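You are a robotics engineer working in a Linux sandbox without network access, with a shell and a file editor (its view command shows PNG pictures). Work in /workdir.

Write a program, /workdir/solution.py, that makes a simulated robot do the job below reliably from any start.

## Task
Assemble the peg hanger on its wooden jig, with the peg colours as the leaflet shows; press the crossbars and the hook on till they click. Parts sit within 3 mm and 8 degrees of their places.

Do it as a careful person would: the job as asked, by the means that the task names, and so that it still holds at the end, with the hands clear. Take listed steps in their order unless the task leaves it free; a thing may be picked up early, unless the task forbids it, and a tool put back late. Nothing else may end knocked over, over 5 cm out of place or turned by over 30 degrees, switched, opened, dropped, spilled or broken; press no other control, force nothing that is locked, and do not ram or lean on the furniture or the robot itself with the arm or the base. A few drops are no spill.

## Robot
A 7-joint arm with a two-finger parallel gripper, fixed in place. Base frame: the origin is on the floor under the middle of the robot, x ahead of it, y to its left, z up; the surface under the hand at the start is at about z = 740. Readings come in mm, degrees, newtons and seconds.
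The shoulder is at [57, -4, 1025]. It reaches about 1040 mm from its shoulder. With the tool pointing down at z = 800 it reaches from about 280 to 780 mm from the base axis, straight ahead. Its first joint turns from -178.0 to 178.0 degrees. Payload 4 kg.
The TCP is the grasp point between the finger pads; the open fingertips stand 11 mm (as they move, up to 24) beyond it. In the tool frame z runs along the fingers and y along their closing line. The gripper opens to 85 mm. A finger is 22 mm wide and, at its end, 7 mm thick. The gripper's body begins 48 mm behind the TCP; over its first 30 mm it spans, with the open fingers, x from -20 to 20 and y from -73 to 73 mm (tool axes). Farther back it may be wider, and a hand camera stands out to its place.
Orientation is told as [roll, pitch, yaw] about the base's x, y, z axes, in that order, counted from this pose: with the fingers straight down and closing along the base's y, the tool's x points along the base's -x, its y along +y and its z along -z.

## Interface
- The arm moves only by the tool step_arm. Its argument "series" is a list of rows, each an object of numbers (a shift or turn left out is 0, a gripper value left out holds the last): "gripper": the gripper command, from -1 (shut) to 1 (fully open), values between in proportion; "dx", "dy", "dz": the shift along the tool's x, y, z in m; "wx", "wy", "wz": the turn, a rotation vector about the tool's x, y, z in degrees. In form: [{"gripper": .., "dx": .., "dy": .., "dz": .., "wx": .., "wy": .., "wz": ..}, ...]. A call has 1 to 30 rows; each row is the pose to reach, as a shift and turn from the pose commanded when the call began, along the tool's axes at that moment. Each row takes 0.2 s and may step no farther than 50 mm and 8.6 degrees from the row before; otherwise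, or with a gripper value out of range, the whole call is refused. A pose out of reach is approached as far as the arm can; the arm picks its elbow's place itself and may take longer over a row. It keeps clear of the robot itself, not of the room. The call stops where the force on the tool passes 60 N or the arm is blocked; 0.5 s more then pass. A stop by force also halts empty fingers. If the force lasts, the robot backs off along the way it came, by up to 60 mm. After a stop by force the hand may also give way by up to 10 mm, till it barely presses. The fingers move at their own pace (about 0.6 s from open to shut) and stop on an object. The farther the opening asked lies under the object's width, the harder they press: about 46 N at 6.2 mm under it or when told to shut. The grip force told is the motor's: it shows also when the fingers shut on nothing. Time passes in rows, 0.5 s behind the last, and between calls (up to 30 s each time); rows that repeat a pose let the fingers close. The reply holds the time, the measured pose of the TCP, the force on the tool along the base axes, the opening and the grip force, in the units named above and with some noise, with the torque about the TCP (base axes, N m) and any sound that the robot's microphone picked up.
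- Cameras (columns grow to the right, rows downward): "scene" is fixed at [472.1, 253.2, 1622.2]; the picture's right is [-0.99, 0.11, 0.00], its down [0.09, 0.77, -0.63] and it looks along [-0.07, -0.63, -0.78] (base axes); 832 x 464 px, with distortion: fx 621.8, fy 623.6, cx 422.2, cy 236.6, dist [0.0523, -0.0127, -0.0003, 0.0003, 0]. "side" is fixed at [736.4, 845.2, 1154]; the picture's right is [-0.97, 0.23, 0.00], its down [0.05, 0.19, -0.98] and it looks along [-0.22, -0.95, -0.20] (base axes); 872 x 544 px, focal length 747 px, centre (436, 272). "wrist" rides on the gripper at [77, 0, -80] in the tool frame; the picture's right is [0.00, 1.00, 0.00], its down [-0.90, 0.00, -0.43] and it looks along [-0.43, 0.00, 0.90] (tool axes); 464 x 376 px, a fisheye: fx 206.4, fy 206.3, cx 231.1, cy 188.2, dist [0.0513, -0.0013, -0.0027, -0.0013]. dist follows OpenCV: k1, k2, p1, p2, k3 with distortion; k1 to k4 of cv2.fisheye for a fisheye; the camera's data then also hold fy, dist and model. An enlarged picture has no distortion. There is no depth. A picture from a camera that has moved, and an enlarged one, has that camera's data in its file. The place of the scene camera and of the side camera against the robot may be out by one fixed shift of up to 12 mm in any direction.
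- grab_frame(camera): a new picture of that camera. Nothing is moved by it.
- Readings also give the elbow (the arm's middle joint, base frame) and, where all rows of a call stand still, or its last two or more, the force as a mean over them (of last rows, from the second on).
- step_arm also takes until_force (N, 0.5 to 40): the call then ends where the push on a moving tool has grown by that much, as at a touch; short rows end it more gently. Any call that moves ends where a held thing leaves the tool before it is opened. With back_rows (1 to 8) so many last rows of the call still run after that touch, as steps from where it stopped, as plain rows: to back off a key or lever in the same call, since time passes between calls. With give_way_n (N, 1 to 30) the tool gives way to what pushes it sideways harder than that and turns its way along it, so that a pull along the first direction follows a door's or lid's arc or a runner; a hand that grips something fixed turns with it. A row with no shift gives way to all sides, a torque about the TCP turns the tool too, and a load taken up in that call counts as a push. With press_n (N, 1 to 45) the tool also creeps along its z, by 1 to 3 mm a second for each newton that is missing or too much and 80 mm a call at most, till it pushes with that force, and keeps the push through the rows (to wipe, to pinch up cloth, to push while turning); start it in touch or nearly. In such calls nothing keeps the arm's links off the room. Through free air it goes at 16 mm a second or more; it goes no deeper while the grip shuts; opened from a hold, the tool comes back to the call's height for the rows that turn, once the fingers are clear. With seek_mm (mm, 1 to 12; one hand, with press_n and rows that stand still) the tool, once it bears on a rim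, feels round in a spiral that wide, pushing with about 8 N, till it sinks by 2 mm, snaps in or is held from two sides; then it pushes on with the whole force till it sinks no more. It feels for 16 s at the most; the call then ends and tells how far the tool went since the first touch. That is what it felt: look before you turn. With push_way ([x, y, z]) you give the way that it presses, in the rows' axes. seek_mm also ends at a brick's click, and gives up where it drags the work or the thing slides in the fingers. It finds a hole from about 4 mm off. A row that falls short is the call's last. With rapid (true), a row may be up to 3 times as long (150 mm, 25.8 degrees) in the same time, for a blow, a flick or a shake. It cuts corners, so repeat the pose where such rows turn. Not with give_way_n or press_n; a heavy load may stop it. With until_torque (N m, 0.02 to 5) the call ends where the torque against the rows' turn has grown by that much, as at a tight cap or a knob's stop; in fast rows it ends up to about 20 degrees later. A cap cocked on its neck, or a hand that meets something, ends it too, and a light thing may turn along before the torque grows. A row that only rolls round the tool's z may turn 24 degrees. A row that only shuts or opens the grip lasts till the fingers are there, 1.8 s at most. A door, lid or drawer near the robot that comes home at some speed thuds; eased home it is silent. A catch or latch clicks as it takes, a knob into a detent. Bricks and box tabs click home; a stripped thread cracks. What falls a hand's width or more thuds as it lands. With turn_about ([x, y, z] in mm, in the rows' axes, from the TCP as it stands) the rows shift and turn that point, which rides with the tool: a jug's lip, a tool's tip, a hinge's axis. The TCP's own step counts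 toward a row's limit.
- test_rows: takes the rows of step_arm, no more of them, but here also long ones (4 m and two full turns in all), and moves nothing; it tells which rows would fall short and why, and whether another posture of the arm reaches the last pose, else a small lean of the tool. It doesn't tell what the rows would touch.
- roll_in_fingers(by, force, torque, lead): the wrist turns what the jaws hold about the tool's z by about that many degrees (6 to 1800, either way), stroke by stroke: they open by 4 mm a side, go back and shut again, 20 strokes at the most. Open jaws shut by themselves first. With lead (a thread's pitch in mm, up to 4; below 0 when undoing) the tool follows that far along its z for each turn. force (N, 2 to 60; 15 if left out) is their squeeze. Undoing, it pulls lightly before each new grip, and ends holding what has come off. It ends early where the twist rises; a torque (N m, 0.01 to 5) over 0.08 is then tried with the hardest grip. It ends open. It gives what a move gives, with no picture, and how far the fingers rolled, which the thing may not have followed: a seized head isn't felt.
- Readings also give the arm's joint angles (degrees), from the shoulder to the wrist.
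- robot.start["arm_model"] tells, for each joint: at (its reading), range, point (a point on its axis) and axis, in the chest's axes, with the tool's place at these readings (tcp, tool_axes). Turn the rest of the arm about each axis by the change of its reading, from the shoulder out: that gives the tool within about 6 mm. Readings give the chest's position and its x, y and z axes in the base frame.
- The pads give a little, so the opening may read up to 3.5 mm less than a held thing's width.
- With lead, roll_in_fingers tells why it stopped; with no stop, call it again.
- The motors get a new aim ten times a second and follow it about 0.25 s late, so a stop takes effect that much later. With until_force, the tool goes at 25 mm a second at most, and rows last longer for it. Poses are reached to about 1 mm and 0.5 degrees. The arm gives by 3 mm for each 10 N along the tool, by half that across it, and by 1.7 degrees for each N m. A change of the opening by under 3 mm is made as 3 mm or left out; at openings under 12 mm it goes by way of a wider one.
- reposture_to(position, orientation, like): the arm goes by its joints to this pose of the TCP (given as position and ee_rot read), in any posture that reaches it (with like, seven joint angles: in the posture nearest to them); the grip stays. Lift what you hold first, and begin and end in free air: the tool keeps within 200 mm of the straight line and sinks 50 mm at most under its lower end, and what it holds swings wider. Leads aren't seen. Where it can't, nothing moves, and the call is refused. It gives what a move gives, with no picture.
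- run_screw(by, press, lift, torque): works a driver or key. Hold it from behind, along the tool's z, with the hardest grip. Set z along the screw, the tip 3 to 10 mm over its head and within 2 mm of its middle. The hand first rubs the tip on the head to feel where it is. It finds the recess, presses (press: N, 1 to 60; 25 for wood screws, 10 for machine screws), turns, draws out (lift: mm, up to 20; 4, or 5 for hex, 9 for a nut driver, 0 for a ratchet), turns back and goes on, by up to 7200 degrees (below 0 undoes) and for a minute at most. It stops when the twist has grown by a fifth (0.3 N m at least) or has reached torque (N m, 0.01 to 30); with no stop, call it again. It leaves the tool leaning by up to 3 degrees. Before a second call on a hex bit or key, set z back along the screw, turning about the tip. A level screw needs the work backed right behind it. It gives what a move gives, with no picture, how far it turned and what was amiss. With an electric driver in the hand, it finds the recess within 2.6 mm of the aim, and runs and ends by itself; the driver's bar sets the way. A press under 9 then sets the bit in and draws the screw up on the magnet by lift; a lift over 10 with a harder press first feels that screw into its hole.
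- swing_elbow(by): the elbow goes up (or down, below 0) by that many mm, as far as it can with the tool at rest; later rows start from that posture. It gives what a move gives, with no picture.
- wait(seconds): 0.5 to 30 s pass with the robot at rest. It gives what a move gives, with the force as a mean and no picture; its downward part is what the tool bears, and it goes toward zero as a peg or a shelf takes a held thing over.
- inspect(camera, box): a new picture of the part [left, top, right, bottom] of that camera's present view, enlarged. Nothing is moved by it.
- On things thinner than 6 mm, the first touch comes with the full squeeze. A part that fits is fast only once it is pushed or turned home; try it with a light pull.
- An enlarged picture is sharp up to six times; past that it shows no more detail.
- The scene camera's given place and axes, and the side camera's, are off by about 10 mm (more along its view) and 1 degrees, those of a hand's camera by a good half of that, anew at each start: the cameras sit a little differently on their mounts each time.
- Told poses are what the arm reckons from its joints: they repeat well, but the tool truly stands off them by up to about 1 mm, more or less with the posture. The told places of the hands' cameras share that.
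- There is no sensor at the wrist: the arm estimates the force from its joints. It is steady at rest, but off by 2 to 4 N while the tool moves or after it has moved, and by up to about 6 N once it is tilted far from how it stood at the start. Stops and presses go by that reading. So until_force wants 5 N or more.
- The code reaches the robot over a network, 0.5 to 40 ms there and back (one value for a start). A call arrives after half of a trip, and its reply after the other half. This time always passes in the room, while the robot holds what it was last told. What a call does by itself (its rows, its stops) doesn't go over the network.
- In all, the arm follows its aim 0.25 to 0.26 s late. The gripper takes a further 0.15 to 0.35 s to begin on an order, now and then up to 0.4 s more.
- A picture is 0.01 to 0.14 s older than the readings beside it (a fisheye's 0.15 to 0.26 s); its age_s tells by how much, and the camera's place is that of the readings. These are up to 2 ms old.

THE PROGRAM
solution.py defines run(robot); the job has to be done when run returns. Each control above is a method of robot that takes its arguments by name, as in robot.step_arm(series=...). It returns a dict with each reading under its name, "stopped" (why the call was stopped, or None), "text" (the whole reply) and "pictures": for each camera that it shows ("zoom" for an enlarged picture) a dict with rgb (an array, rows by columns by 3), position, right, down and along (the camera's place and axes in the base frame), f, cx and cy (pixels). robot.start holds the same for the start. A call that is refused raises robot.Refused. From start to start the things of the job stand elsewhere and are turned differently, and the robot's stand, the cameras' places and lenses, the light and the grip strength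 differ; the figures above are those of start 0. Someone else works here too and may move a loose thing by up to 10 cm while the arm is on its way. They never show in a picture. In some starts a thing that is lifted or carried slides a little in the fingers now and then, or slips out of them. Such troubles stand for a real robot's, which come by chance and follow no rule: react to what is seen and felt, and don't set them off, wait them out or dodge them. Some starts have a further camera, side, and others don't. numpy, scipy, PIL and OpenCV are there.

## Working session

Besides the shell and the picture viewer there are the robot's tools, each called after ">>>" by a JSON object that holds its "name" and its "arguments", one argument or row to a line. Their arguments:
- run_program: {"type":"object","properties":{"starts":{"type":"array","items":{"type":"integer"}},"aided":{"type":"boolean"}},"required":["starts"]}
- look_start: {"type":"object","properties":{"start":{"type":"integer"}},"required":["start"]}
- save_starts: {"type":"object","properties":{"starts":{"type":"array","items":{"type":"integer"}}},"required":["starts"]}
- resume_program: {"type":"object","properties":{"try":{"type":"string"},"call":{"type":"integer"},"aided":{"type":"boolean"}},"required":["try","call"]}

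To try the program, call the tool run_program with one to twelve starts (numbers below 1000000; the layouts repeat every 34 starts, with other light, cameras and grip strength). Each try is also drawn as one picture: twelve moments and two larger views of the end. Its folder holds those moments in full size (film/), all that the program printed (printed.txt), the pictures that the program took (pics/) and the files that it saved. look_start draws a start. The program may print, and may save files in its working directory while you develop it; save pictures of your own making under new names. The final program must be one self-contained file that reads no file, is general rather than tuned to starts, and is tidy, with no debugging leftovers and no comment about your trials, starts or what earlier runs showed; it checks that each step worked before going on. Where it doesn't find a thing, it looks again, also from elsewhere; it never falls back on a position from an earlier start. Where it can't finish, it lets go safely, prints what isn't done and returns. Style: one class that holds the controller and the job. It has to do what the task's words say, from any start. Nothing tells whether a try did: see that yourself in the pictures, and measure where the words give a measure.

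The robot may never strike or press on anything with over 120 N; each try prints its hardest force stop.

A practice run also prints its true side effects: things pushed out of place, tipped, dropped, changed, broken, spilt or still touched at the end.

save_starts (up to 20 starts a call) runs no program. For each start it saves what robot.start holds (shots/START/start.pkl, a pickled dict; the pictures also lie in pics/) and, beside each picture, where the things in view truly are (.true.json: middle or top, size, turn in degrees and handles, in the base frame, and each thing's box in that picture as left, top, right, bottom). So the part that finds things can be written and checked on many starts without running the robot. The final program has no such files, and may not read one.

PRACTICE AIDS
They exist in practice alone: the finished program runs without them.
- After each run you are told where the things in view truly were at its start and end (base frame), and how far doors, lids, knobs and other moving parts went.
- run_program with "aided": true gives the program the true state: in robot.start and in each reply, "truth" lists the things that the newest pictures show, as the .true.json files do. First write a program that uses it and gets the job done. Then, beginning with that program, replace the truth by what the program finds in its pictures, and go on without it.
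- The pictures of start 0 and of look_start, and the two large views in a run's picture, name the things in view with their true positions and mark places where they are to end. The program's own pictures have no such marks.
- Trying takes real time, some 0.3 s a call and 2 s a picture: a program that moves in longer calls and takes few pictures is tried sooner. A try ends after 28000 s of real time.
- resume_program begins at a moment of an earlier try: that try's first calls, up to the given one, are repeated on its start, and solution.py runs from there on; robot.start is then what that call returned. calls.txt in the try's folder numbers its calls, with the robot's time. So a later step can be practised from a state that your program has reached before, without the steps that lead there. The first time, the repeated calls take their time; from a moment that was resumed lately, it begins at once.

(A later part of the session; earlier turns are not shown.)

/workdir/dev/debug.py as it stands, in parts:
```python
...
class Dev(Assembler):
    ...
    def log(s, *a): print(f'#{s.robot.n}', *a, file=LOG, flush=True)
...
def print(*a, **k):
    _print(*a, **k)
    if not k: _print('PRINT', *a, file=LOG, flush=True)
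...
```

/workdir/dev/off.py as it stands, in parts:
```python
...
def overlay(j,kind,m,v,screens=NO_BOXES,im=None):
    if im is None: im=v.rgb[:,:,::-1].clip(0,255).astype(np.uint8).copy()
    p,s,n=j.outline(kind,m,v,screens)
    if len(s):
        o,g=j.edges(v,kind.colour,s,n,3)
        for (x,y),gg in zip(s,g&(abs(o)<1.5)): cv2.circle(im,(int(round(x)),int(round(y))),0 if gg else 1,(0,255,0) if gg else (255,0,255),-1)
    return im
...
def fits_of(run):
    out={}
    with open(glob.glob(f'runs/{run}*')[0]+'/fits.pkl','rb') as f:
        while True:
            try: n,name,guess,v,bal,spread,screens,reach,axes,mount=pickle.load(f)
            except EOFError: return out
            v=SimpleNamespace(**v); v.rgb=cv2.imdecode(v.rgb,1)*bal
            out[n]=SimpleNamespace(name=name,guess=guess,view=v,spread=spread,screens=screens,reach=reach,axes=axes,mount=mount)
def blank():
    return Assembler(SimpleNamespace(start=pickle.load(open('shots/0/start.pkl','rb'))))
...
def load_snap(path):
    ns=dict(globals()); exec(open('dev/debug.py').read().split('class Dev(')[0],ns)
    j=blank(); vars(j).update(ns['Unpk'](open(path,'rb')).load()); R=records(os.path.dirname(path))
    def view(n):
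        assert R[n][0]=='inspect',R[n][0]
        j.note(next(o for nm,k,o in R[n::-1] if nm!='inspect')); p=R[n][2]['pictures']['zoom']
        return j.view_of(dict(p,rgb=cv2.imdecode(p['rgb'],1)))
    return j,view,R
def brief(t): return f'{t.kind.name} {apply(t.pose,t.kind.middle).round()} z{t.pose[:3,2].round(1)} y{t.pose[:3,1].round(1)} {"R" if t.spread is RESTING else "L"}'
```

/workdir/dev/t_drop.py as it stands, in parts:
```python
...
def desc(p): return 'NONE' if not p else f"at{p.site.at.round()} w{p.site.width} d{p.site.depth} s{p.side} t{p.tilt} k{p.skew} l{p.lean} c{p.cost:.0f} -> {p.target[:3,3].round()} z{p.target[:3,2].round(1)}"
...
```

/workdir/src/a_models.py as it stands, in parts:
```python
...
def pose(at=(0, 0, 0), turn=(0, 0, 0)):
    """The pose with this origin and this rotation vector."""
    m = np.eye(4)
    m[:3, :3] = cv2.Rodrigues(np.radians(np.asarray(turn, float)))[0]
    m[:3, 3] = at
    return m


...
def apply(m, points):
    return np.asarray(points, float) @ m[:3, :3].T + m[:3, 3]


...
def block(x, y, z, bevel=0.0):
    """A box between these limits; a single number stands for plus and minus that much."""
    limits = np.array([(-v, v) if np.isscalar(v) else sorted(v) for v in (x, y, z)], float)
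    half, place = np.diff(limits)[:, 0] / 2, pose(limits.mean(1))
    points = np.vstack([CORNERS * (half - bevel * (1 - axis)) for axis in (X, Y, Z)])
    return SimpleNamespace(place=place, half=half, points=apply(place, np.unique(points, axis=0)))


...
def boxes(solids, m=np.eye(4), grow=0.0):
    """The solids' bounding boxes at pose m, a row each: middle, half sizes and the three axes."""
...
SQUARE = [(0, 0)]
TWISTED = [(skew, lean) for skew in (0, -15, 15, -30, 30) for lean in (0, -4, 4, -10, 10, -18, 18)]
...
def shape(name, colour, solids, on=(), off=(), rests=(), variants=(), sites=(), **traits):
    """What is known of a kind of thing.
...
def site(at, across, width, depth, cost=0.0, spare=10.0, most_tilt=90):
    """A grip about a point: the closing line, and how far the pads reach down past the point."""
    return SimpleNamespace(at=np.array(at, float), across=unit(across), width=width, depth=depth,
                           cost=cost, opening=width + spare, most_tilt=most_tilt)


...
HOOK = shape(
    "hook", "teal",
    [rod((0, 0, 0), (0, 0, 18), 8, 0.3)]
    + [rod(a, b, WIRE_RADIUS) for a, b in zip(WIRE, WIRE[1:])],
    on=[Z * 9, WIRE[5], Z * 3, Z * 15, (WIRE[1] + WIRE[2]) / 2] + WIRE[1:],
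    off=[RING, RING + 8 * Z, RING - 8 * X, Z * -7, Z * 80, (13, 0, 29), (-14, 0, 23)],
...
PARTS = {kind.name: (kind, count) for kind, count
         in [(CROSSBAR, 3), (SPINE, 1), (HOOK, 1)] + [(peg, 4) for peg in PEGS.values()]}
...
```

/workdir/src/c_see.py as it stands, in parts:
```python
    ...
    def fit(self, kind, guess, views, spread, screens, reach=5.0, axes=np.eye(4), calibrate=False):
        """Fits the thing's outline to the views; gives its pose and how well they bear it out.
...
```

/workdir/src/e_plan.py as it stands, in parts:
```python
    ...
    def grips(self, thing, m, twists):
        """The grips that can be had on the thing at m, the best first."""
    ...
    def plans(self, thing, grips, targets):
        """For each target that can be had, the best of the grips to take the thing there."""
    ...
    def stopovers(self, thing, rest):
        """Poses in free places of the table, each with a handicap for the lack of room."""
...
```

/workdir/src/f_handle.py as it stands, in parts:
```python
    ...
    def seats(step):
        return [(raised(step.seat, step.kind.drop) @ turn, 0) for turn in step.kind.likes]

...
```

>>> {"name": "run_program", "arguments": {
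  "starts": [218,219,220,222]
}}

```text
start 218: the program ran to its end; ended at 1473 s after 734 calls; force stops 0; side effects: none; picture: runs/035_start218/film.png
truly, at the start (base frame, mm): hanger spine middle [646.0, -101.0, 754.0], turned 137.0 degrees; red peg middle [237.0, -449.0, 779.0], turned -135.0 degrees; red peg middle [237.0, -392.0, 779.0], turned -135.0 degrees; red peg middle [209.0, -534.0, 779.0], turned -135.0 degrees; red peg middle [209.0, -477.0, 779.0], turned -135.0 degrees; yellow peg middle [152.0, -477.0, 779.0], turned -135.0 degrees; yellow peg middle [294.0, -449.0, 779.0], turned -135.0 degrees; yellow peg middle [209.0, -421.0, 779.0], turned -135.0 degrees; yellow peg middle [237.0, -505.0, 779.0], turned -135.0 degrees; blue peg middle [265.0, -477.0, 779.0], turned -135.0 degrees; blue peg middle [180.0, -449.0, 779.0], turned -135.0 degrees; blue peg middle [265.0, -421.0, 779.0], turned -135.0 degrees; blue peg middle [181.0, -506.0, 779.0], turned -135.0 degrees; white crossbar middle [318.0, -291.0, 744.0], turned -22.0 degrees; white crossbar middle [549.0, -139.0, 744.0], turned -128.0 degrees; white crossbar middle [626.0, -131.0, 744.0], turned -135.0 degrees
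truly, at the end (base frame, mm): hanger spine middle [432.0, -325.0, 824.0], turned 45.0 degrees; red peg middle [437.0, -224.0, 805.0], turned -134.0 degrees; red peg middle [508.0, -296.0, 805.0], turned -135.0 degrees; red peg middle [462.0, -248.0, 805.0], turned 45.0 degrees; red peg middle [533.0, -320.0, 805.0], turned -135.0 degrees; yellow peg middle [480.0, -373.0, 805.0], turned -135.0 degrees; yellow peg middle [409.0, -302.0, 805.0], turned 45.0 degrees; yellow peg middle [384.0, -276.0, 805.0], turned -135.0 degrees; yellow peg middle [455.0, -348.0, 805.0], turned -135.0 degrees; blue peg middle [356.0, -354.0, 805.0], turned -135.0 degrees; blue peg middle [402.0, -401.0, 805.0], turned -134.0 degrees; blue peg middle [331.0, -329.0, 805.0], turned -135.0 degrees; blue peg middle [426.0, -426.0, 805.0], turned -135.0 degrees; white crossbar middle [485.0, -272.0, 824.0], turned 45.0 degrees; white crossbar middle [432.0, -325.0, 824.0], turned -135.0 degrees; white crossbar middle [379.0, -378.0, 824.0], turned -135.0 degrees
there is no way to take the hook
there is no way to take the hook
there is no way to take the hook
TESTDROP red peg [-115 -20 114]
the arm was stopped on its way (test)
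TESTDROP red peg [-150 25 114]
the arm was stopped on its way (test)
TESTDROP red peg [283 51 114]
the arm was stopped on its way (test)
TESTDROP yellow peg [-0 50 114]
the arm was stopped on its way (test)
there is no way to take the hook
there is no way to take the hook
there is no way to take the hook
Not done: hook
calls 734 cpu 424 clock 1473.1

start 219: the program ran to its end; ended at 1093 s after 568 calls; force stops 0; side effects: none; picture: runs/035_start219/film.png
truly, at the start (base frame, mm): hanger spine middle [789.0, -200.0, 754.0], turned 132.0 degrees; red peg middle [308.0, -520.0, 779.0], turned -135.0 degrees; red peg middle [308.0, -463.0, 779.0], turned -135.0 degrees; red peg middle [280.0, -604.0, 779.0], turned -135.0 degrees; red peg middle [280.0, -548.0, 779.0], turned -135.0 degrees; yellow peg middle [223.0, -548.0, 779.0], turned -135.0 degrees; yellow peg middle [364.0, -520.0, 779.0], turned -135.0 degrees; yellow peg middle [280.0, -491.0, 779.0], turned -135.0 degrees; yellow peg middle [308.0, -576.0, 779.0], turned -135.0 degrees; blue peg middle [336.0, -548.0, 779.0], turned -135.0 degrees; blue peg middle [251.0, -520.0, 779.0], turned -135.0 degrees; blue peg middle [336.0, -491.0, 779.0], turned -135.0 degrees; blue peg middle [251.0, -576.0, 779.0], turned -135.0 degrees; white crossbar middle [440.0, -287.0, 744.0], turned 160.0 degrees; white crossbar middle [582.0, -230.0, 744.0], turned -138.0 degrees; white crossbar middle [659.0, -215.0, 744.0], turned -124.0 degrees
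truly, at the end (base frame, mm): hanger spine middle [502.0, -396.0, 824.0], turned 45.0 degrees; red peg middle [579.0, -367.0, 805.0], turned -135.0 degrees; red peg middle [532.0, -320.0, 805.0], turned -135.0 degrees; red peg middle [603.0, -392.0, 805.0], turned -135.0 degrees; red peg middle [507.0, -295.0, 805.0], turned -135.0 degrees; yellow peg middle [550.0, -445.0, 805.0], turned -134.0 degrees; yellow peg middle [454.0, -348.0, 805.0], turned -135.0 degrees; yellow peg middle [479.0, -373.0, 805.0], turned -135.0 degrees; yellow peg middle [526.0, -420.0, 805.0], turned -135.0 degrees; blue peg middle [426.0, -426.0, 805.0], turned -133.0 degrees; blue peg middle [473.0, -473.0, 805.0], turned -135.0 degrees; blue peg middle [401.0, -402.0, 805.0], turned -135.0 degrees; blue peg middle [497.0, -498.0, 805.0], turned -135.0 degrees; white crossbar middle [555.0, -343.0, 824.0], turned -135.0 degrees; white crossbar middle [502.0, -396.0, 824.0], turned -135.0 degrees; white crossbar middle [449.0, -449.0, 824.0], turned -135.0 degrees
TESTDROP red peg [-152 17 114]
the arm was stopped on its way (test)
the fingers have missed the red peg
there is no way to take the red peg
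there is no way to take the red peg
The hanger is assembled.
calls 568 cpu 151 clock 1093.3

start 220: the program ran to its end; ended at 1912 s after 991 calls; force stops 0; side effects: none; picture: runs/035_start220/film.png
truly, at the start (base frame, mm): hanger spine middle [736.0, -246.0, 754.0], turned -41.0 degrees; red peg middle [308.0, -590.0, 779.0], turned -135.0 degrees; red peg middle [308.0, -534.0, 779.0], turned -135.0 degrees; red peg middle [280.0, -675.0, 779.0], turned -135.0 degrees; red peg middle [280.0, -619.0, 779.0], turned -135.0 degrees; yellow peg middle [223.0, -619.0, 779.0], turned -135.0 degrees; yellow peg middle [364.0, -590.0, 779.0], turned -135.0 degrees; yellow peg middle [280.0, -562.0, 779.0], turned -135.0 degrees; yellow peg middle [308.0, -647.0, 779.0], turned -135.0 degrees; blue peg middle [336.0, -619.0, 779.0], turned -135.0 degrees; blue peg middle [251.0, -590.0, 779.0], turned -135.0 degrees; blue peg middle [336.0, -562.0, 779.0], turned -135.0 degrees; blue peg middle [251.0, -647.0, 779.0], turned -135.0 degrees; white crossbar middle [598.0, -347.0, 744.0], turned -117.0 degrees; white crossbar middle [647.0, -297.0, 744.0], turned -138.0 degrees; white crossbar middle [682.0, -268.0, 744.0], turned -136.0 degrees
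truly, at the end (base frame, mm): hanger spine middle [502.0, -467.0, 824.0], turned -135.0 degrees; red peg middle [578.0, -437.0, 805.0], turned -135.0 degrees; red peg middle [603.0, -461.0, 805.0], turned -135.0 degrees; red peg middle [532.0, -390.0, 805.0], turned 45.0 degrees; red peg middle [507.0, -366.0, 805.0], turned 45.0 degrees; yellow peg middle [550.0, -515.0, 805.0], turned -135.0 degrees; yellow peg middle [454.0, -419.0, 805.0], turned -135.0 degrees; yellow peg middle [526.0, -490.0, 805.0], turned -135.0 degrees; yellow peg middle [479.0, -444.0, 805.0], turned -135.0 degrees; blue peg middle [426.0, -497.0, 805.0], turned -134.0 degrees; blue peg middle [472.0, -543.0, 805.0], turned 46.0 degrees; blue peg middle [401.0, -472.0, 805.0], turned -135.0 degrees; blue peg middle [497.0, -568.0, 805.0], turned -135.0 degrees; white crossbar middle [555.0, -414.0, 824.0], turned -135.0 degrees; white crossbar middle [449.0, -520.0, 824.0], turned -135.0 degrees; white crossbar middle [502.0, -467.0, 824.0], turned -135.0 degrees
TESTDROP red peg [-39 -32 114]
the arm was stopped on its way (test)
TESTDROP red peg [-265 49 114]
the arm was stopped on its way (test)
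the fingers have missed the red peg
TESTDROP red peg [146 58 114]
the arm was stopped on its way (test)
the arm does not reach its aim
TESTDROP yellow peg [-111 26 114]
the arm was stopped on its way (test)
the yellow peg is not where it should be
the yellow peg is not where it should be
the fingers have missed the hook
the fingers have missed the hook
The hanger is assembled.
calls 991 cpu 206 clock 1911.6

start 222: the program ran to its end; ended at 1474 s after 780 calls; force stops 0; side effects: none; picture: runs/035_start222/film.png
truly, at the start (base frame, mm): hanger spine middle [537.0, -169.0, 754.0], turned -47.0 degrees; red peg middle [131.0, -555.0, 779.0], turned -135.0 degrees; red peg middle [131.0, -498.0, 779.0], turned -135.0 degrees; red peg middle [103.0, -640.0, 779.0], turned -135.0 degrees; red peg middle [103.0, -583.0, 779.0], turned -135.0 degrees; yellow peg middle [46.0, -583.0, 779.0], turned -135.0 degrees; yellow peg middle [188.0, -555.0, 779.0], turned -135.0 degrees; yellow peg middle [103.0, -527.0, 779.0], turned -135.0 degrees; yellow peg middle [131.0, -612.0, 779.0], turned -135.0 degrees; blue peg middle [159.0, -583.0, 779.0], turned -135.0 degrees; blue peg middle [74.0, -555.0, 779.0], turned -135.0 degrees; blue peg middle [159.0, -527.0, 779.0], turned -135.0 degrees; blue peg middle [74.0, -612.0, 779.0], turned -135.0 degrees; white crossbar middle [249.0, -342.0, 744.0], turned -42.0 degrees; white crossbar middle [439.0, -276.0, 744.0], turned -142.0 degrees; white crossbar middle [565.0, -277.0, 744.0], turned 53.0 degrees
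truly, at the end (base frame, mm): hanger spine middle [326.0, -432.0, 824.0], turned -135.0 degrees; red peg middle [427.0, -427.0, 805.0], turned -135.0 degrees; red peg middle [402.0, -402.0, 805.0], turned -135.0 degrees; red peg middle [355.0, -355.0, 805.0], turned -135.0 degrees; red peg middle [331.0, -330.0, 805.0], turned -136.0 degrees; yellow peg middle [277.0, -383.0, 805.0], turned -135.0 degrees; yellow peg middle [303.0, -408.0, 805.0], turned -135.0 degrees; yellow peg middle [349.0, -455.0, 805.0], turned -135.0 degrees; yellow peg middle [373.0, -480.0, 805.0], turned -135.0 degrees; blue peg middle [296.0, -508.0, 805.0], turned -135.0 degrees; blue peg middle [320.0, -533.0, 805.0], turned 45.0 degrees; blue peg middle [249.0, -461.0, 805.0], turned -135.0 degrees; blue peg middle [224.0, -436.0, 805.0], turned -135.0 degrees; white crossbar middle [272.0, -484.0, 824.0], turned 45.0 degrees; white crossbar middle [326.0, -432.0, 824.0], turned -135.0 degrees; white crossbar middle [379.0, -379.0, 824.0], turned 45.0 degrees
the spine cannot be made out in the fingers
TESTDROP red peg [-0 -28 114]
the arm was stopped on its way (test)
TESTDROP red peg [233 -37 114]
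the arm was stopped on its way (test)
the fingers have missed the red peg
the red peg is not where it should be
TESTDROP blue peg [-202 43 114]
the arm was stopped on its way (test)
the hook cannot be made out in the fingers
The hanger is assembled.
calls 780 cpu 186 clock 1474.3
```

```bash
cd /workdir; cat > dev/ev.sh <<'E'
#!/bin/bash
# events of a run
grep -E "PRINT|SHOVE|JOIN|PUT_BACK|found|PICK|STRAIGHTEN" runs/$1*/log.txt | sed 's/ site / /; s/ side / s/; s/ tilt / t/; s/ cost / c/' | grep -vE "PICK (red|yellow|blue) peg \[[^]]* 6\]\[-?0 -?0 " | cut -c1-${2:-150}
E
chmod +x dev/ev.sh; dev/ev.sh 035_start218 | head -40
```

```text
#33   found crossbar [274.9 -0.5 0][-0 -0 90]
#33   found crossbar [-55.8 104.6 -0][-0 0 22.6]
#33   found crossbar [214.1 47.9 0][-0 0 97]
#33   found spine [310.1 5.8 0][-0 0 91.7]
#33   found hook [8.8 -81.6 9.5][-71.6 75.1 -68.8]
PRINT there is no way to take the hook
#54   found crossbar [-56 104.5 0][-0 0 22.6]
#54   found crossbar [275.1 -0.7 0][-0 0 90]
#54   found crossbar [214.2 47.8 0][-0 0 97]
#54   found spine [310.3 5.7 0][-0 0 91.7]
#54   found hook [8.8 -82.1 9.5][-71.6 75 -68.7]
PRINT there is no way to take the hook
#73   found crossbar [-55.9 104.5 0][-0 0 22.6]
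#73   found crossbar [275 -0.6 0][0 -0 90]
#73   found crossbar [214.2 47.9 0][-0 -0 97]
#73   found spine [310.2 5.8 0][-0 0 91.6]
#73   found hook [8.8 -81.7 9.5][-71.5 75.2 -68.9]
PRINT there is no way to take the hook
#92   found crossbar [-55.8 104.6 -0][-0 0 22.7]
#92   found crossbar [275.1 -0.4 0][0 -0 90]
#92   found crossbar [214.3 48 0][-0 0 97]
#92   found spine [310.2 6 0][-0 0 91.7]
#92   found hook [8.9 -81.7 9.5][-71.5 75.1 -68.8]
#92 PICK spine [310.2 6 0][-0 0 91.7] [0 0 5] w 16 s1 t0 0 0 c3 -> [0 0 70][0 0 0]
#108 PICK crossbar [-55.8 104.6 -0][-0 0 22.7] [0 0 4] w 19 s1 t-4 0 0 c13 -> [75 0 80][0 0 90]
#128 PICK crossbar [214.3 48 0][-0 0 97] [0 0 4] w 19 s1 t0 0 0 c0 -> [0 0 80][0 0 90]
#160 PICK crossbar [275.1 -0.4 0][0 -0 90] [0 0 4] w 19 s1 t0 0 0 c0 -> [-75 0 80][0 0 90]
PRINT TESTDROP red peg [-115 -20 114]
PRINT the arm was stopped on its way (test)
#214   found hook [8.8 -81.8 9.5][-71.7 74.9 -68.6]
#214   found red peg [-149.6 -33.4 11][-118.3 11.1 124.7]
#214 PICK red peg [-149.6 -33.4 11][-118.3 11.1 124.7] [0 0 12] w 8 s1 t-4 0 0 c42 -> [219 12 5][0 87 0]
PRINT TESTDROP red peg [-150 25 114]
PRINT the arm was stopped on its way (test)
#282   found hook [8.7 -82.1 9.5][-71.9 74.5 -68.3]
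#282   found red peg [219.2 11.5 5][0.1 87 -0.1]
#282   found red peg [-153.5 9.4 5][-67.4 66.8 71]
#282 PICK red peg [-153.5 9.4 5][-67.4 66.8 71] [0 0 33] w 66 s-1 t-4 0 0 c79 -> [163.5 55.5 5][-22.7 84.8 24]
#314 PICK red peg [219.2 11.5 5][0.1 87 -0.1] [0 0 62] w 12 s-1 t-32 0 0 c40 -> [332 52 0][-0 -0 -150]
#329 PICK red peg [332.1 52.1 0][-0 0 -150.2] [0 0 62] w 12 s1 t0 0 0 c0 -> [75 33 51][0 0 0]
```

View /workdir/runs/035_start218/film.png

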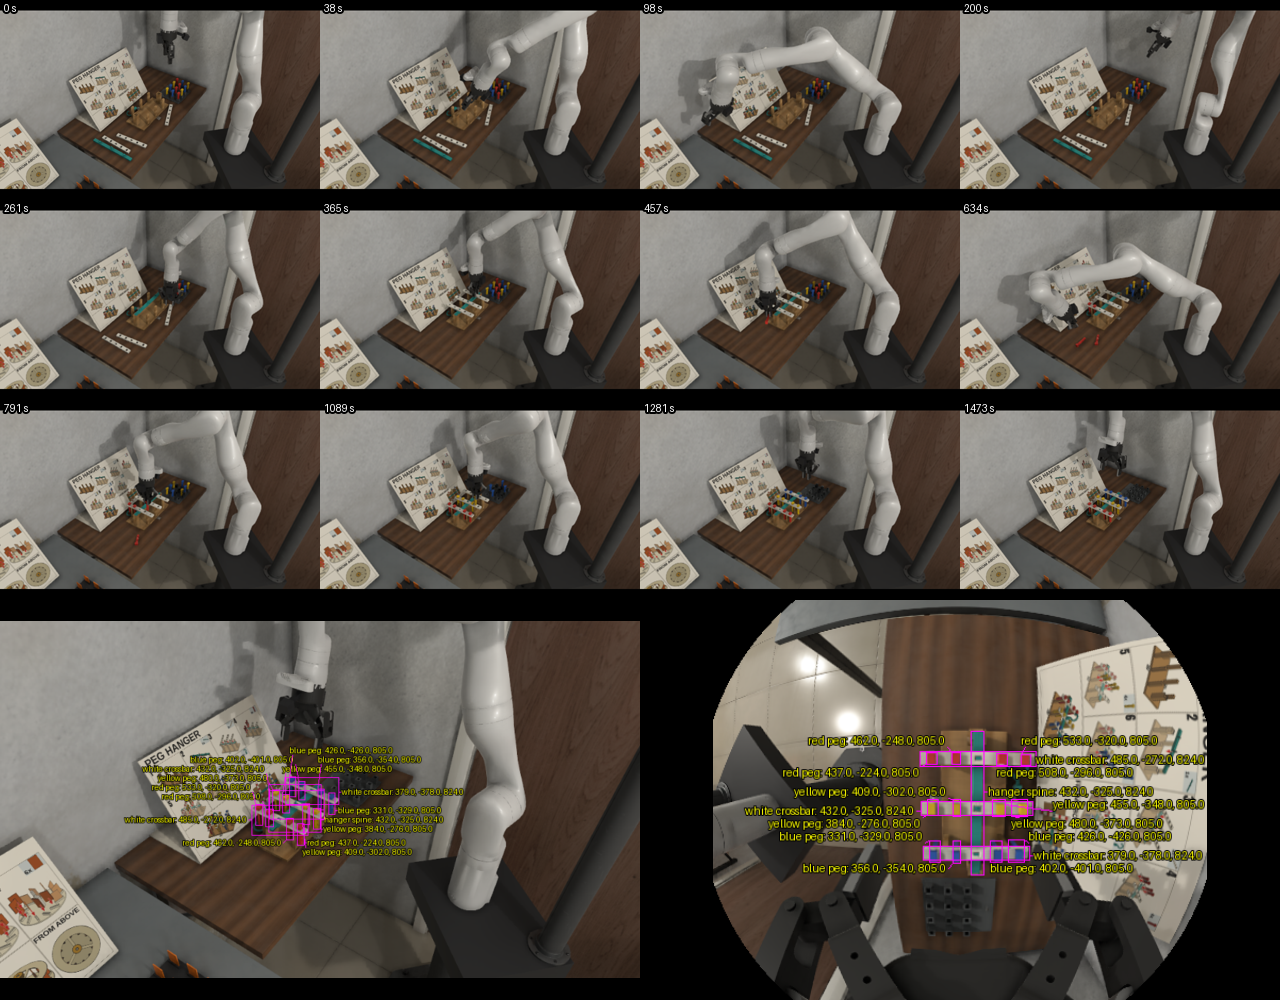

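```bash
cd /workdir && ls runs/035_start218/snap* | head -5; cat > /tmp/t4.py <<'E'
exec(open('dev/t_drop.py').read().split("if __name")[0])
j,view,R=load_snap(sys.argv[1])
h=next(t for t in j.things if t.kind is HOOK); print(brief(h),h.pose[:3,0].round(1),j.leaflet[:2,3].round()); seats=j.seats(j.all_steps[-1])
for tw in (SQUARE,TWISTED):
    g=j.grips(h,h.pose,tw); print(len(g),[(x.site.at.round(),x.site.width,x.side,x.tilt,x.skew,x.lean,round(x.cost)) for x in g[:6]])
    for rest in HOOK.rests:
        so=j.stopovers(h,rest); ps=j.plans(h,g,so); print(len(so),sorted({tuple(apply(m,HOOK.middle)[:2].round()) for m,c in so}),len(ps),[desc(p) for p in ps[:1]])
ns=[n for n,x in enumerate(R) if x[0]=='inspect']
cv2.imwrite('v/a.png',np.hstack([cv2.imdecode(R[n][2]['pictures']['zoom']['rgb'],1)[:,:,::-1] for n in (ns[9],ns[11])]))
E
python /tmp/t4.py runs/035_start218/snap35.pkl | sed 's/np.float64//g; s/array//g'
```

```text
runs/035_start218/snap108.pkl
runs/035_start218/snap128.pkl
runs/035_start218/snap160.pkl
runs/035_start218/snap180.pkl
runs/035_start218/snap189.pkl
hook [45 -83 6] z[1 -0 -0.1] y[-0.1 0 -1] R [-0 -1 -0] [48 -122]
9 [(([8, 0, 65]), 11, 1, 0, 0, 0, 24), (([8, 0, 65]), 11, 1, 4, 0, 0, 26), (([0, 0, 10]), 16, 1, -20, 0, 0, 27), (([0, 0, 10]), 16, -1, 20, 0, 0, 27), (([4, 0, 67]), 11, 1, 0, 0, 0, 27), (([4, 0, 67]), 11, 1, 4, 0, 0, 30)]
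48 [((-368.0), (-8.0)), ((-368.0), (72.0)), ((172.0), (-28.0)), ((172.0), (52.0))] 0 []
45 [((-368.0), (-8.0)), ((-368.0), (72.0)), ((-348.0), (-148.0)), ((-308.0), (-88.0)), ((-268.0), (-148.0)), ((-208.0), (-88.0)), ((172.0), (-28.0)), ((212.0), (-88.0))] 0 []
45 [((-368.0), (-8.0)), ((-368.0), (72.0)), ((-348.0), (-148.0)), ((-308.0), (-88.0)), ((-268.0), (-148.0)), ((-208.0), (-88.0)), ((172.0), (-28.0)), ((212.0), (-88.0))] 20 ['at[8 0 65] w11 d2.4 s1 t0 k0 l0 c39 -> [172 8 10] z[-0 -1 -0.1]']
112 [(([8, 0, 65]), 11, 1, 0, 0, 0, 24), (([0, 0, 17]), 16, 1, -10, 0, 4, 24), (([0, 0, 17]), 16, -1, 10, 0, -4, 24), (([8, 0, 65]), 11, 1, 4, 0, 0, 26), (([11, 0, 63]), 11, 1, 0, 0, 0, 27), (([0, 0, 10]), 16, 1, -20, 0, 0, 27)]
48 [((-368.0), (-8.0)), ((-368.0), (72.0)), ((172.0), (-28.0)), ((172.0), (52.0))] 0 []
45 [((-368.0), (-8.0)), ((-368.0), (72.0)), ((-348.0), (-148.0)), ((-308.0), (-88.0)), ((-268.0), (-148.0)), ((-208.0), (-88.0)), ((172.0), (-28.0)), ((212.0), (-88.0))] 0 []
45 [((-368.0), (-8.0)), ((-368.0), (72.0)), ((-348.0), (-148.0)), ((-308.0), (-88.0)), ((-268.0), (-148.0)), ((-208.0), (-88.0)), ((172.0), (-28.0)), ((212.0), (-88.0))] 28 ['at[8 0 65] w11 d2.4 s1 t0 k0 l0 c39 -> [172 8 10] z[-0 -1 -0.1]']
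```

View /workdir/v/a.png

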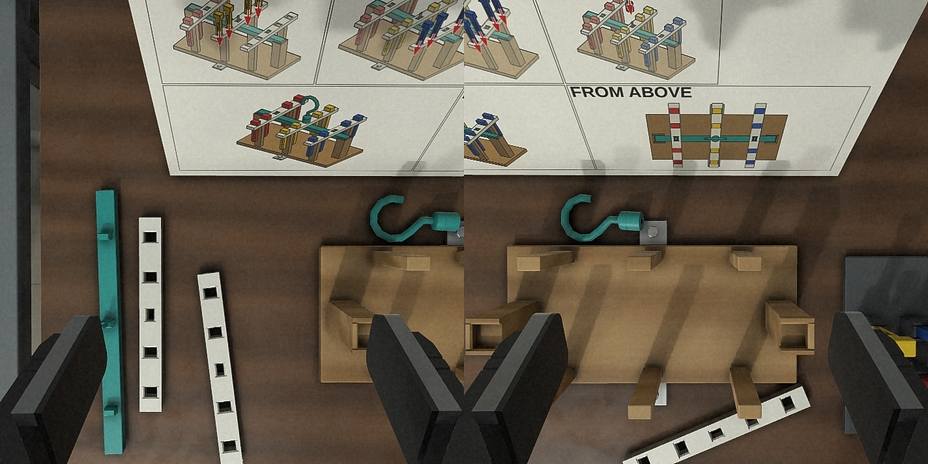

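```bash
cd /workdir && for r in 219 220 222; do echo == $r; dev/ev.sh 035_start$r 130 | grep -vE "found (cross|spine|hook)|PICK (cross|spine)|on its way" ; done
```

```text
== 219
#35 PICK hook [-86.7 91.7 9.5][-90.7 -33.2 30.4] [0 0 10] w 16 s-1 t0 0 0 c21 -> [323 90 9.5][-55 -95.3 87.3]
PRINT TESTDROP red peg [-152 17 114]
#181   found red peg [-134.9 11.8 7.4][100.9 29 -123]
#181 PICK red peg [-134.9 11.8 7.4][100.9 29 -123] [0 0 12] w 8 s1 t0 30 0 c84 -> [159 72 5][0 87 0]
PRINT the fingers have missed the red peg
#214   found red peg [-131.4 1.8 4.3][-62.9 -65.8 84.6]
PRINT there is no way to take the red peg
#222 STRAIGHTEN [-99 32 -78 87 18 80 67]
#241   found red peg [-131.4 1.8 3.7][-62.4 -65.8 84.3]
PRINT there is no way to take the red peg
#266   found red peg [-131.5 2 5.8][-58.1 -69.6 78]
#266 PICK red peg [-131.5 2 5.8][-58.1 -69.6 78] [0 0 12] w 10.4 s1 t0 0 0 c65 -> [159 72 4][-67.8 67.8 -70.2]
#320 PICK red peg [159.1 71.3 4][-67.9 67.7 -70.1] [0 0 62] w 16 s-1 t32 0 0 c53 -> [192 72 0][0 0 120]
#334 PICK red peg [192.3 71.7 0][0 0 120] [0 0 62] w 12 s1 t0 0 0 c0 -> [75 68 51][0 0 0]
#522 PICK hook [323.1 90.1 9.5][-55.2 -95.2 87.2] [0 0 17] w 16 s-1 t54 0 0 c34 -> [251.9 72.1 -0][0 0 120]
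#532 STRAIGHTEN [-94 58 -75 69 2 101 99]
#541 PICK hook [252 71.3 0][-0 0 119.8] [0 0 24] w 6 s1 t0 0 0 c0 -> [0 0 88][0 0 0]
PRINT The hanger is assembled.
PRINT calls 568 cpu 151 clock 1093.3
== 220
PRINT TESTDROP red peg [-39 -32 114]
#149   found red peg [-49.6 141.6 5][26.8 84 -28.2]
#149 PICK red peg [-49.6 141.6 5][26.8 84 -28.2] [0 0 12] w 8 s1 t-32 0 0 c66 -> [280.5 88.5 5][107.2 28.7 -113]
PRINT TESTDROP red peg [-265 49 114]
#220   found red peg [281.7 88.2 5][107.3 28.5 -113.1]
#220   found red peg [-293.8 68.4 14.3][-68.5 77.1 63.3]
#238 PICK red peg [281.7 88.2 5][107.3 28.5 -113.1] [0 0 62] w 12 s1 t32 0 0 c47 -> [252 72 0][-0 -0 -150]
PRINT the fingers have missed the red peg
#271   found red peg [-293.9 68.5 14.6][-68.5 76.7 63.2]
#271   found red peg [241.3 152.5 5][106.1 30.2 -111.8]
#271 SHOVE red peg fingers [-291 101 11] [0.1 1 -0.1] [-260.9 122.6 32.8] psi 90 lean 12 [-85 23 0] -> [-307 108 10]
#284   SHOVED to [-299 106 13] [-0.7 0.7 0.1]
#284 SHOVE red peg fingers [-299 106 13] [-0.7 0.7 0.1] [-284.2 128.5 32.8] psi 90 lean 12 [-29 -8 0] -> [-318 105 10]
#297   SHOVED to [-309 101 13] [-1 -0 0.1]
#297 PICK red peg [-275.9 101.2 11][123.9 0.2 -130.5] [0 0 62] w 12 s1 t0 0 0 c38 -> [315.5 43.5 5][-45.2 78.3 47.6]
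#312 PICK red peg [241.3 152.5 5][106.1 30.2 -111.8] [0 0 62] w 12 s1 t0 0 0 c35 -> [179 72 5][0 87 0]
#327 PICK red peg [179.2 71.6 5][0.1 87 -0.2] [0 0 62] w 12 s1 t32 0 0 c52 -> [212 72 0][-0 -0 -150]
#341 PICK red peg [212.5 71.3 0][-0 0 -150] [0 0 62] w 12 s1 t0 0 0 c0 -> [75 33 51][0 0 0]
#360 PICK red peg [316 43.3 5][-45.1 78.3 47.6] [0 0 62] w 12 s1 t32 0 0 c47 -> [252 72 0][-0 -0 -150]
#374 PICK red peg [252 71.7 0][-0 -0 -150.3] [0 0 62] w 12 s1 t0 0 0 c0 -> [75 68 51][0 0 0]
PRINT TESTDROP red peg [146 58 114]
#407   found red peg [149.4 61.4 5][68.2 66.3 -71.9]
#407 PICK red peg [149.4 61.4 5][68.2 66.3 -71.9] [0 0 33] w 66 s-1 t4 0 0 c73 -> [219 72 5][0 87 0]
PRINT the arm does not reach its aim
#451   found red peg [282.7 57.1 4][-79.6 -44.6 46.2]
#451 PICK red peg [282.7 57.1 4][-79.6 -44.6 46.2] [0 0 62] w 16 s1 t-42 0 0 c57 -> [252 72 0][0 0 -60]
#466 PICK red peg [252 71.6 0][0 0 -59.9] [0 0 62] w 12 s-1 t0 0 0 c0 -> [75 68 51][0 0 0]
PRINT TESTDROP yellow peg [-111 26 114]
#560   found yellow peg [20 21.2 13][48.1 77.1 -50.7]
#560 JOIN
#573 PICK yellow peg [20 21.2 13][48.1 77.1 -50.7] [0 0 26] w 8 s-1 t0 0 0 c94 -> [-161 132 5][0 87 0]
#586 PUT_BACK
#644   found yellow peg [-161 128.2 12.7][66 69.8 68.1]
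#663 PICK yellow peg [-161 128.2 12.7][66 69.8 68.1] [0 0 62] w 16 s-1 t-48 -30 0 c89 -> [252 72 0][0 0 90]
PRINT the yellow peg is not where it should be
#697   found yellow peg [-160.6 131.8 5][-0.1 87 0.1]
#697 PICK yellow peg [-160.6 131.8 5][-0.1 87 0.1] [0 0 62] w 12 s1 t-20 0 0 c41 -> [219 72 5][0 87 0]
#710 PICK yellow peg [219.2 71.9 5][-0.1 87 0.1] [0 0 26] w 8 s-1 t-32 0 0 c66 -> [252 72 0][-0 -0 -150]
#725 PICK yellow peg [251.8 71.7 0][0 -0 -149.7] [0 0 62] w 12 s1 t0 0 0 c0 -> [0 68 51][0 0 0]
PRINT the yellow peg is not where it should be
#754   found yellow peg [243.8 78.1 4][-80 43.5 -45]
#754 PICK yellow peg [243.8 78.1 4][-80 43.5 -45] [0 0 62] w 16 s-1 t32 0 0 c49 -> [252 72 0][0 0 120]
#768 PICK yellow peg [252.6 71.7 0][-0 0 119.9] [0 0 62] w 12 s1 t0 0 0 c0 -> [0 68 51][0 0 0]
#872 PICK hook [-334.3 -58.7 9.5][-92.2 -26.7 24.4] [11 0 63] w 11 s-1 t-20 0 0 c47 -> [283.1 54.2 9.5][-85.3 -49.3 45.1]
PRINT the fingers have missed the hook
#905 PICK hook [-326.9 -56 9.5][-90.1 -35.2 32.2] [11 0 63] w 11 s-1 t-20 0 0 c42 -> [283.1 54.2 9.5][-85.3 -49.3 45.1]
PRINT the fingers have missed the hook
#937 PICK hook [-317.5 -47.3 9.5][-86.4 -46.6 42.7] [11 0 63] w 11 s-1 t-20 0 0 c39 -> [283.1 54.2 9.5][-85.3 -49.3 45.1]
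#951 PICK hook [283.1 54.3 9.5][-85.3 -49.3 45.1] [0 0 17] w 16 s1 t-42 0 0 c37 -> [251.9 72.1 -0][0 0 120]
#966 PICK hook [251.7 71.7 0][-0 0 119.9] [0 0 24] w 6 s1 t0 0 0 c0 -> [0 0 88][0 0 0]
PRINT The hanger is assembled.
PRINT calls 991 cpu 206 clock 1911.6
== 222
#8 STRAIGHTEN [42 21 108 109 3 69 -70]
PRINT the spine cannot be made out in the fingers
PRINT TESTDROP red peg [-0 -28 114]
#188   found red peg [-49.9 16.1 12][-33.2 105.2 -108.9]
#188 JOIN
#201 PICK red peg [-49.9 16.1 12][-33.2 105.2 -108.9] [0 0 62] w 16 s1 t0 -15 4 c64 -> [279 72 4][-67.8 67.8 -70.2]
#216 PUT_BACK
#274   found red peg [278.5 72.3 4][67.9 67.7 70.1]
#335 PICK red peg [278.5 72.3 4][67.9 67.7 70.1] [0 0 62] w 16 s-1 t-32 0 0 c44 -> [252 -48 0][0 0 -60]
#349 PICK red peg [252.4 -48.1 0][-0 0 -60.1] [0 0 62] w 12 s-1 t0 0 0 c0 -> [75 68 51][0 0 0]
#350 STRAIGHTEN [71 33 121 137 34 33 -82]
PRINT TESTDROP red peg [233 -37 114]
#385   found red peg [241.7 -27.4 4][38.1 -101.2 -104.8]
#385 PICK red peg [241.7 -27.4 4][38.1 -101.2 -104.8] [0 0 62] w 16 s1 t32 -30 -4 c100 -> [252 -48 0][-0 -0 -90]
PRINT the fingers have missed the red peg
#417   found red peg [242 -27.4 4][38.5 -100.9 -104.5]
#417 PICK red peg [242 -27.4 4][38.5 -100.9 -104.5] [0 0 62] w 16 s1 t32 -15 -4 c109 -> [252 -48 0][-0 -0 -90]
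#430 PICK red peg [252.3 -48 0][-0 0 -90.2] [0 0 62] w 12 s-1 t0 0 0 c0 -> [75 68 51][0 0 0]
PRINT the red peg is not where it should be
#437 STRAIGHTEN [33 18 108 106 -4 72 -59]
#460 PICK red peg [260 -47.2 0][0 0 90.2] [0 0 62] w 12 s1 t0 0 0 c0 -> [75 68 51][0 0 0]
#522 PICK yellow peg [-184.3 9.8 5.9][0 0 0] [0 0 62] w 12 s1 t0 0 0 c0 -> [0 33 51][0 0 0]
PRINT TESTDROP blue peg [-202 43 114]
#619 PICK blue peg [-224.3 9.8 5.9][0 0 0] [0 0 62] w 12 s1 t0 0 0 c0 -> [-75 -33 51][0 0 0]
#677 PICK hook [-266.6 -103.5 9.5][-77.8 -64.9 59.5] [15 0 56] w 11 s-1 t-4 0 0 c24 -> [216.1 -48.1 9.5][-72.9 72.9 -66.8]
PRINT the hook cannot be made out in the fingers
#716 PICK hook [263 -86.7 9.5][-94.4 -12.6 11.6] [0 0 10] w 16 s-1 t0 0 0 c0 -> [216.1 -48.1 9.5][-72.9 72.9 -66.8]
#729 PICK hook [216 -49 9.5][-73 72.8 -66.7] [0 0 17] w 16 s1 t-42 0 0 c26 -> [252 -47.9 -0][0 0 90]
#744 PICK hook [251.7 -48 0][0 0 90.1] [0 0 24] w 6 s1 t0 0 0 c0 -> [0 0 88][0 0 0]
PRINT The hanger is assembled.
PRINT calls 780 cpu 186 clock 1474.3
```

```bash
cd /workdir && grep -B14 -A22 "spine cannot be made" runs/035_start222/log.txt | grep -v "^#[0-9]*  *fit[0-9]* [a-z]* peg" | cut -c1-165 | head -34; grep -B9 -A6 "hook cannot be made" runs/035_start222/log.txt | cut -c1-165
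```

```text
#35   found crossbar [9.3 116.5 0][-0 -0 -176.9]
#35   found spine [334.6 35.9 0][-0 0 88.4]
#35   found hook [-243.4 -103.9 9.5][-64.1 -85.1 78]
#36  step10 g85 [-74.8 1.1 137.8] psi 90 lean 20 err [0.3 0.2 -0.1] 0.1 F [2 2 1] op 85.2  
#37 PICK spine [334.6 35.9 0][-0 0 88.4] site [0 0 5] w 16 side 1 tilt 0 0 0 cost 0 -> [0 0 70][0 0 0]
#38  step14 g26 [334.6 36.5 96.8] psi 89 lean 0 err [0 0.5 0.8] 0.2 F [-1 0 1] op 26.4  
#39  fit52 spine v1 sup 0.96 [334.8 36.2 0][-0 0 88.3] d [0.2 0.3 -0] [-0 0 -0.1]
#40  step3  [334.8 36.1 85.6] psi 88 lean 0 err [0 -0.1 -0.4] 0.2 F [1 0 1] op 26.4  
#41  step17 uf [334.5 35.8 25.9] psi 88 lean 0 err [-0.3 -0.5 -0.1] 0.2 F [1 -1 1] op 26.4  
#42  step3 g0 [334.5 35.8 26] psi 88 lean 0 err [-0.3 -0.5 -0] 0.1 F [1 -1 1] op 16.0  
#43  step6  [334.2 36 66.3] psi 88 lean 0 err [-0.6 -0.2 0.3] 0.2 F [0 1 -1] op 16.0  
#43 INSERT spine
#44  step19  [-0.5 -0.1 119.6] psi -0 lean 0 err [-0 -0.1 -0.4] 0.2 F [1 0 1] op 16.0  
#45  fit53 spine v1 sup 0.10 [-0.3 0 26.4][-0.4 -179.6 0.1] d [0.1 -0 0.4] [0 0.6 -0.3]
PRINT the spine cannot be made out in the fingers
#46  step8  [-0.1 -0.6 179.3] psi -0 lean 0 err [0.4 -0.4 -0.3] 0.0 F [1 0 0] op 16.0  
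#47  step18  [331.6 31.7 75.7] psi 90 lean 0 err [-0.4 0.3 -0.3] 0.2 F [1 0 0] op 16.0  
#48  step20 uf [332.4 31.6 26] psi 90 lean 0 err [0.4 0.1 3.5] 0.2 F [1 -1 1] op 16.0 stopped in row 19: the force on the tool chan ["stopped in row 19: the force on
#49  step2  [332.4 31.6 26] psi 90 lean 0 err [0 0 0.3] 0.0 F [1 -1 1] op 16.0  
#50  step3 g24 [332.4 31.6 26] psi 90 lean 0 err [0 0 0.3] 0.0 F [1 -1 1] op 23.6  
#51  step8  [332.2 31.7 96.4] psi 90 lean 0 err [-0.1 0.1 0.4] 0.0 F [-1 -1 0] op 23.6  
#51 REVIEW
#51 SURVEY
#52  step8 g85 [330 95.9 225] psi 90 lean 25 err [-0 -0.1 0] 0.3 F [3 -1 1] op 85.2  
#54  step8 g85 [380.1 -94.3 224.2] psi 90 lean 25 err [0.1 -0.2 -0.7] 0.1 F [2 0 0] op 85.2  
#56  step8 g85 [200.4 -33.8 225.1] psi 90 lean 25 err [0.4 0.2 0.1] 0.1 F [0 0 2] op 85.2  
#58  step7 g85 [130.1 115.1 228.8] psi 90 lean 20 err [0.1 0.1 0.3] 0.2 F [1 -1 2] op 85.2  
#60  step9 g85 [-40.4 -34.3 224.6] psi 90 lean 25 err [-0.4 -0.3 -0.4] 0.3 F [1 -1 1] op 85.2  
#62  step7 g85 [-110.1 106.2 225.4] psi 90 lean 25 err [-0.1 0.2 0.4] 0.1 F [4 1 2] op 85.2  
#64  step9 g85 [-200.2 -84 224.6] psi 90 lean 25 err [-0.2 -0 -0.4] 0.1 F [1 -1 1] op 85.2  
#66  step6 g85 [-309.8 -103.7 225] psi 90 lean 25 err [0.2 0.3 0] 0.1 F [2 -1 1] op 85.2  
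#68  step8 g85 [-300.5 96.1 225.5] psi 90 lean 25 err [-0.5 0.1 0.5] 0.1 F [1 0 1] op 85.2  
#69  fit82 leaflet v9 sup 0.67 [-181.2 -102.1 0][29.1 1.6 5.7] d [-0.9 2.1 0] [-0.9 0 -0.1]
#678  step11 g19 [-312 -78 97.6] psi -175 lean 4 err [-0.1 0.3 0.7] 0.2 F [-1 0 0] op 20.4  
#679  fit541 hook v1 sup 0.93 [-266.9 -103.6 9.5][-77.7 -64.9 59.5] d [-0.3 -0.1 0] [0 0.1 -0]
#680  step3  [-312.9 -77.7 86.9] psi -175 lean 4 err [0.1 0.8 -0] 0.2 F [0 -1 1] op 20.4  
#681  step17 uf [-317.5 -79.7 26.7] psi -175 lean 4 err [-0.4 -0.9 -0.4] 0.2 F [0 1 0] op 20.4  
#682  step3 g0 [-317.5 -79.2 28.9] psi -175 lean 4 err [-0.4 -0.4 1.8] 0.4 F [0 0 2] op 6.5  
#683  step6  [-317.3 -78.7 67.1] psi -175 lean 4 err [-0.2 0.1 0] 0.4 F [-1 0 0] op 6.5  
#683 SET_DOWN
#685  step33  [270.4 -63.7 57.8] psi 15 lean 4 err [-0.1 0.4 -1.1] 0.2 F [1 0 1] op 6.5  
#686  fit542 hook v1 sup 0.11 [47.9 29.2 15.8][71.7 -55.2 -59.6] d [-0.5 -0.4 -3.6] [-0.1 -0.4 0.2]
PRINT the hook cannot be made out in the fingers
#687  step8  [270.2 -63.7 117.8] psi 15 lean 4 err [-0.2 -0.1 -0] 0.0 F [0 0 0] op 6.5  
#688  step20  [267.7 -28.7 79] psi 105 lean 4 err [-0.3 0.8 0.2] 0.3 F [1 -1 -1] op 6.5  
#689  step20 uf [268.4 -29 29.4] psi 105 lean 4 err [0.4 0.5 4.1] 0.3 F [0 1 1] op 6.5 stopped in row 19: the force on the tool chan ["stopped in row 19: the force o
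#690  step2  [268.4 -29.1 29.4] psi 105 lean 4 err [-0 -0.1 0.3] 0.0 F [0 1 1] op 6.5  
#691  step3 g14 [268.4 -29.1 29.4] psi 105 lean 4 err [-0 -0.1 0.3] 0.0 F [0 1 1] op 14.8  
#692  step8  [271.3 -33.3 99] psi 105 lean 4 err [0.1 0.1 -0.2] 0.0 F [1 -1 -2] op 14.8  
```

```bash
cd /workdir && cat > /tmp/t6.py <<'E'
exec(open('dev/off.py').read())
F=fits_of(sys.argv[1]); j=blank(); j.fixtures['leaflet']=boxes([block(1,1,1)],pose((0,-900,0))); ims=[]
for n in map(int,sys.argv[2:]):
    f=F[n]; j.mount=f.mount; k=PARTS[f.name][0]; m,s=j.fit(k,f.guess,[f.view],f.spread,f.screens,f.reach,f.axes); print(n,round(s,2))
    im=overlay(j,k,m,f.view,f.screens); ims.append(cv2.resize(im,(int(im.shape[1]*560/im.shape[0]),560)))
cv2.imwrite('v/a.png',np.hstack(ims))
E
cp /tmp/t6.py dev/t_fit.py; python dev/t_fit.py 035_start222 53 542
```

```text
53 0.1
542 0.11
```

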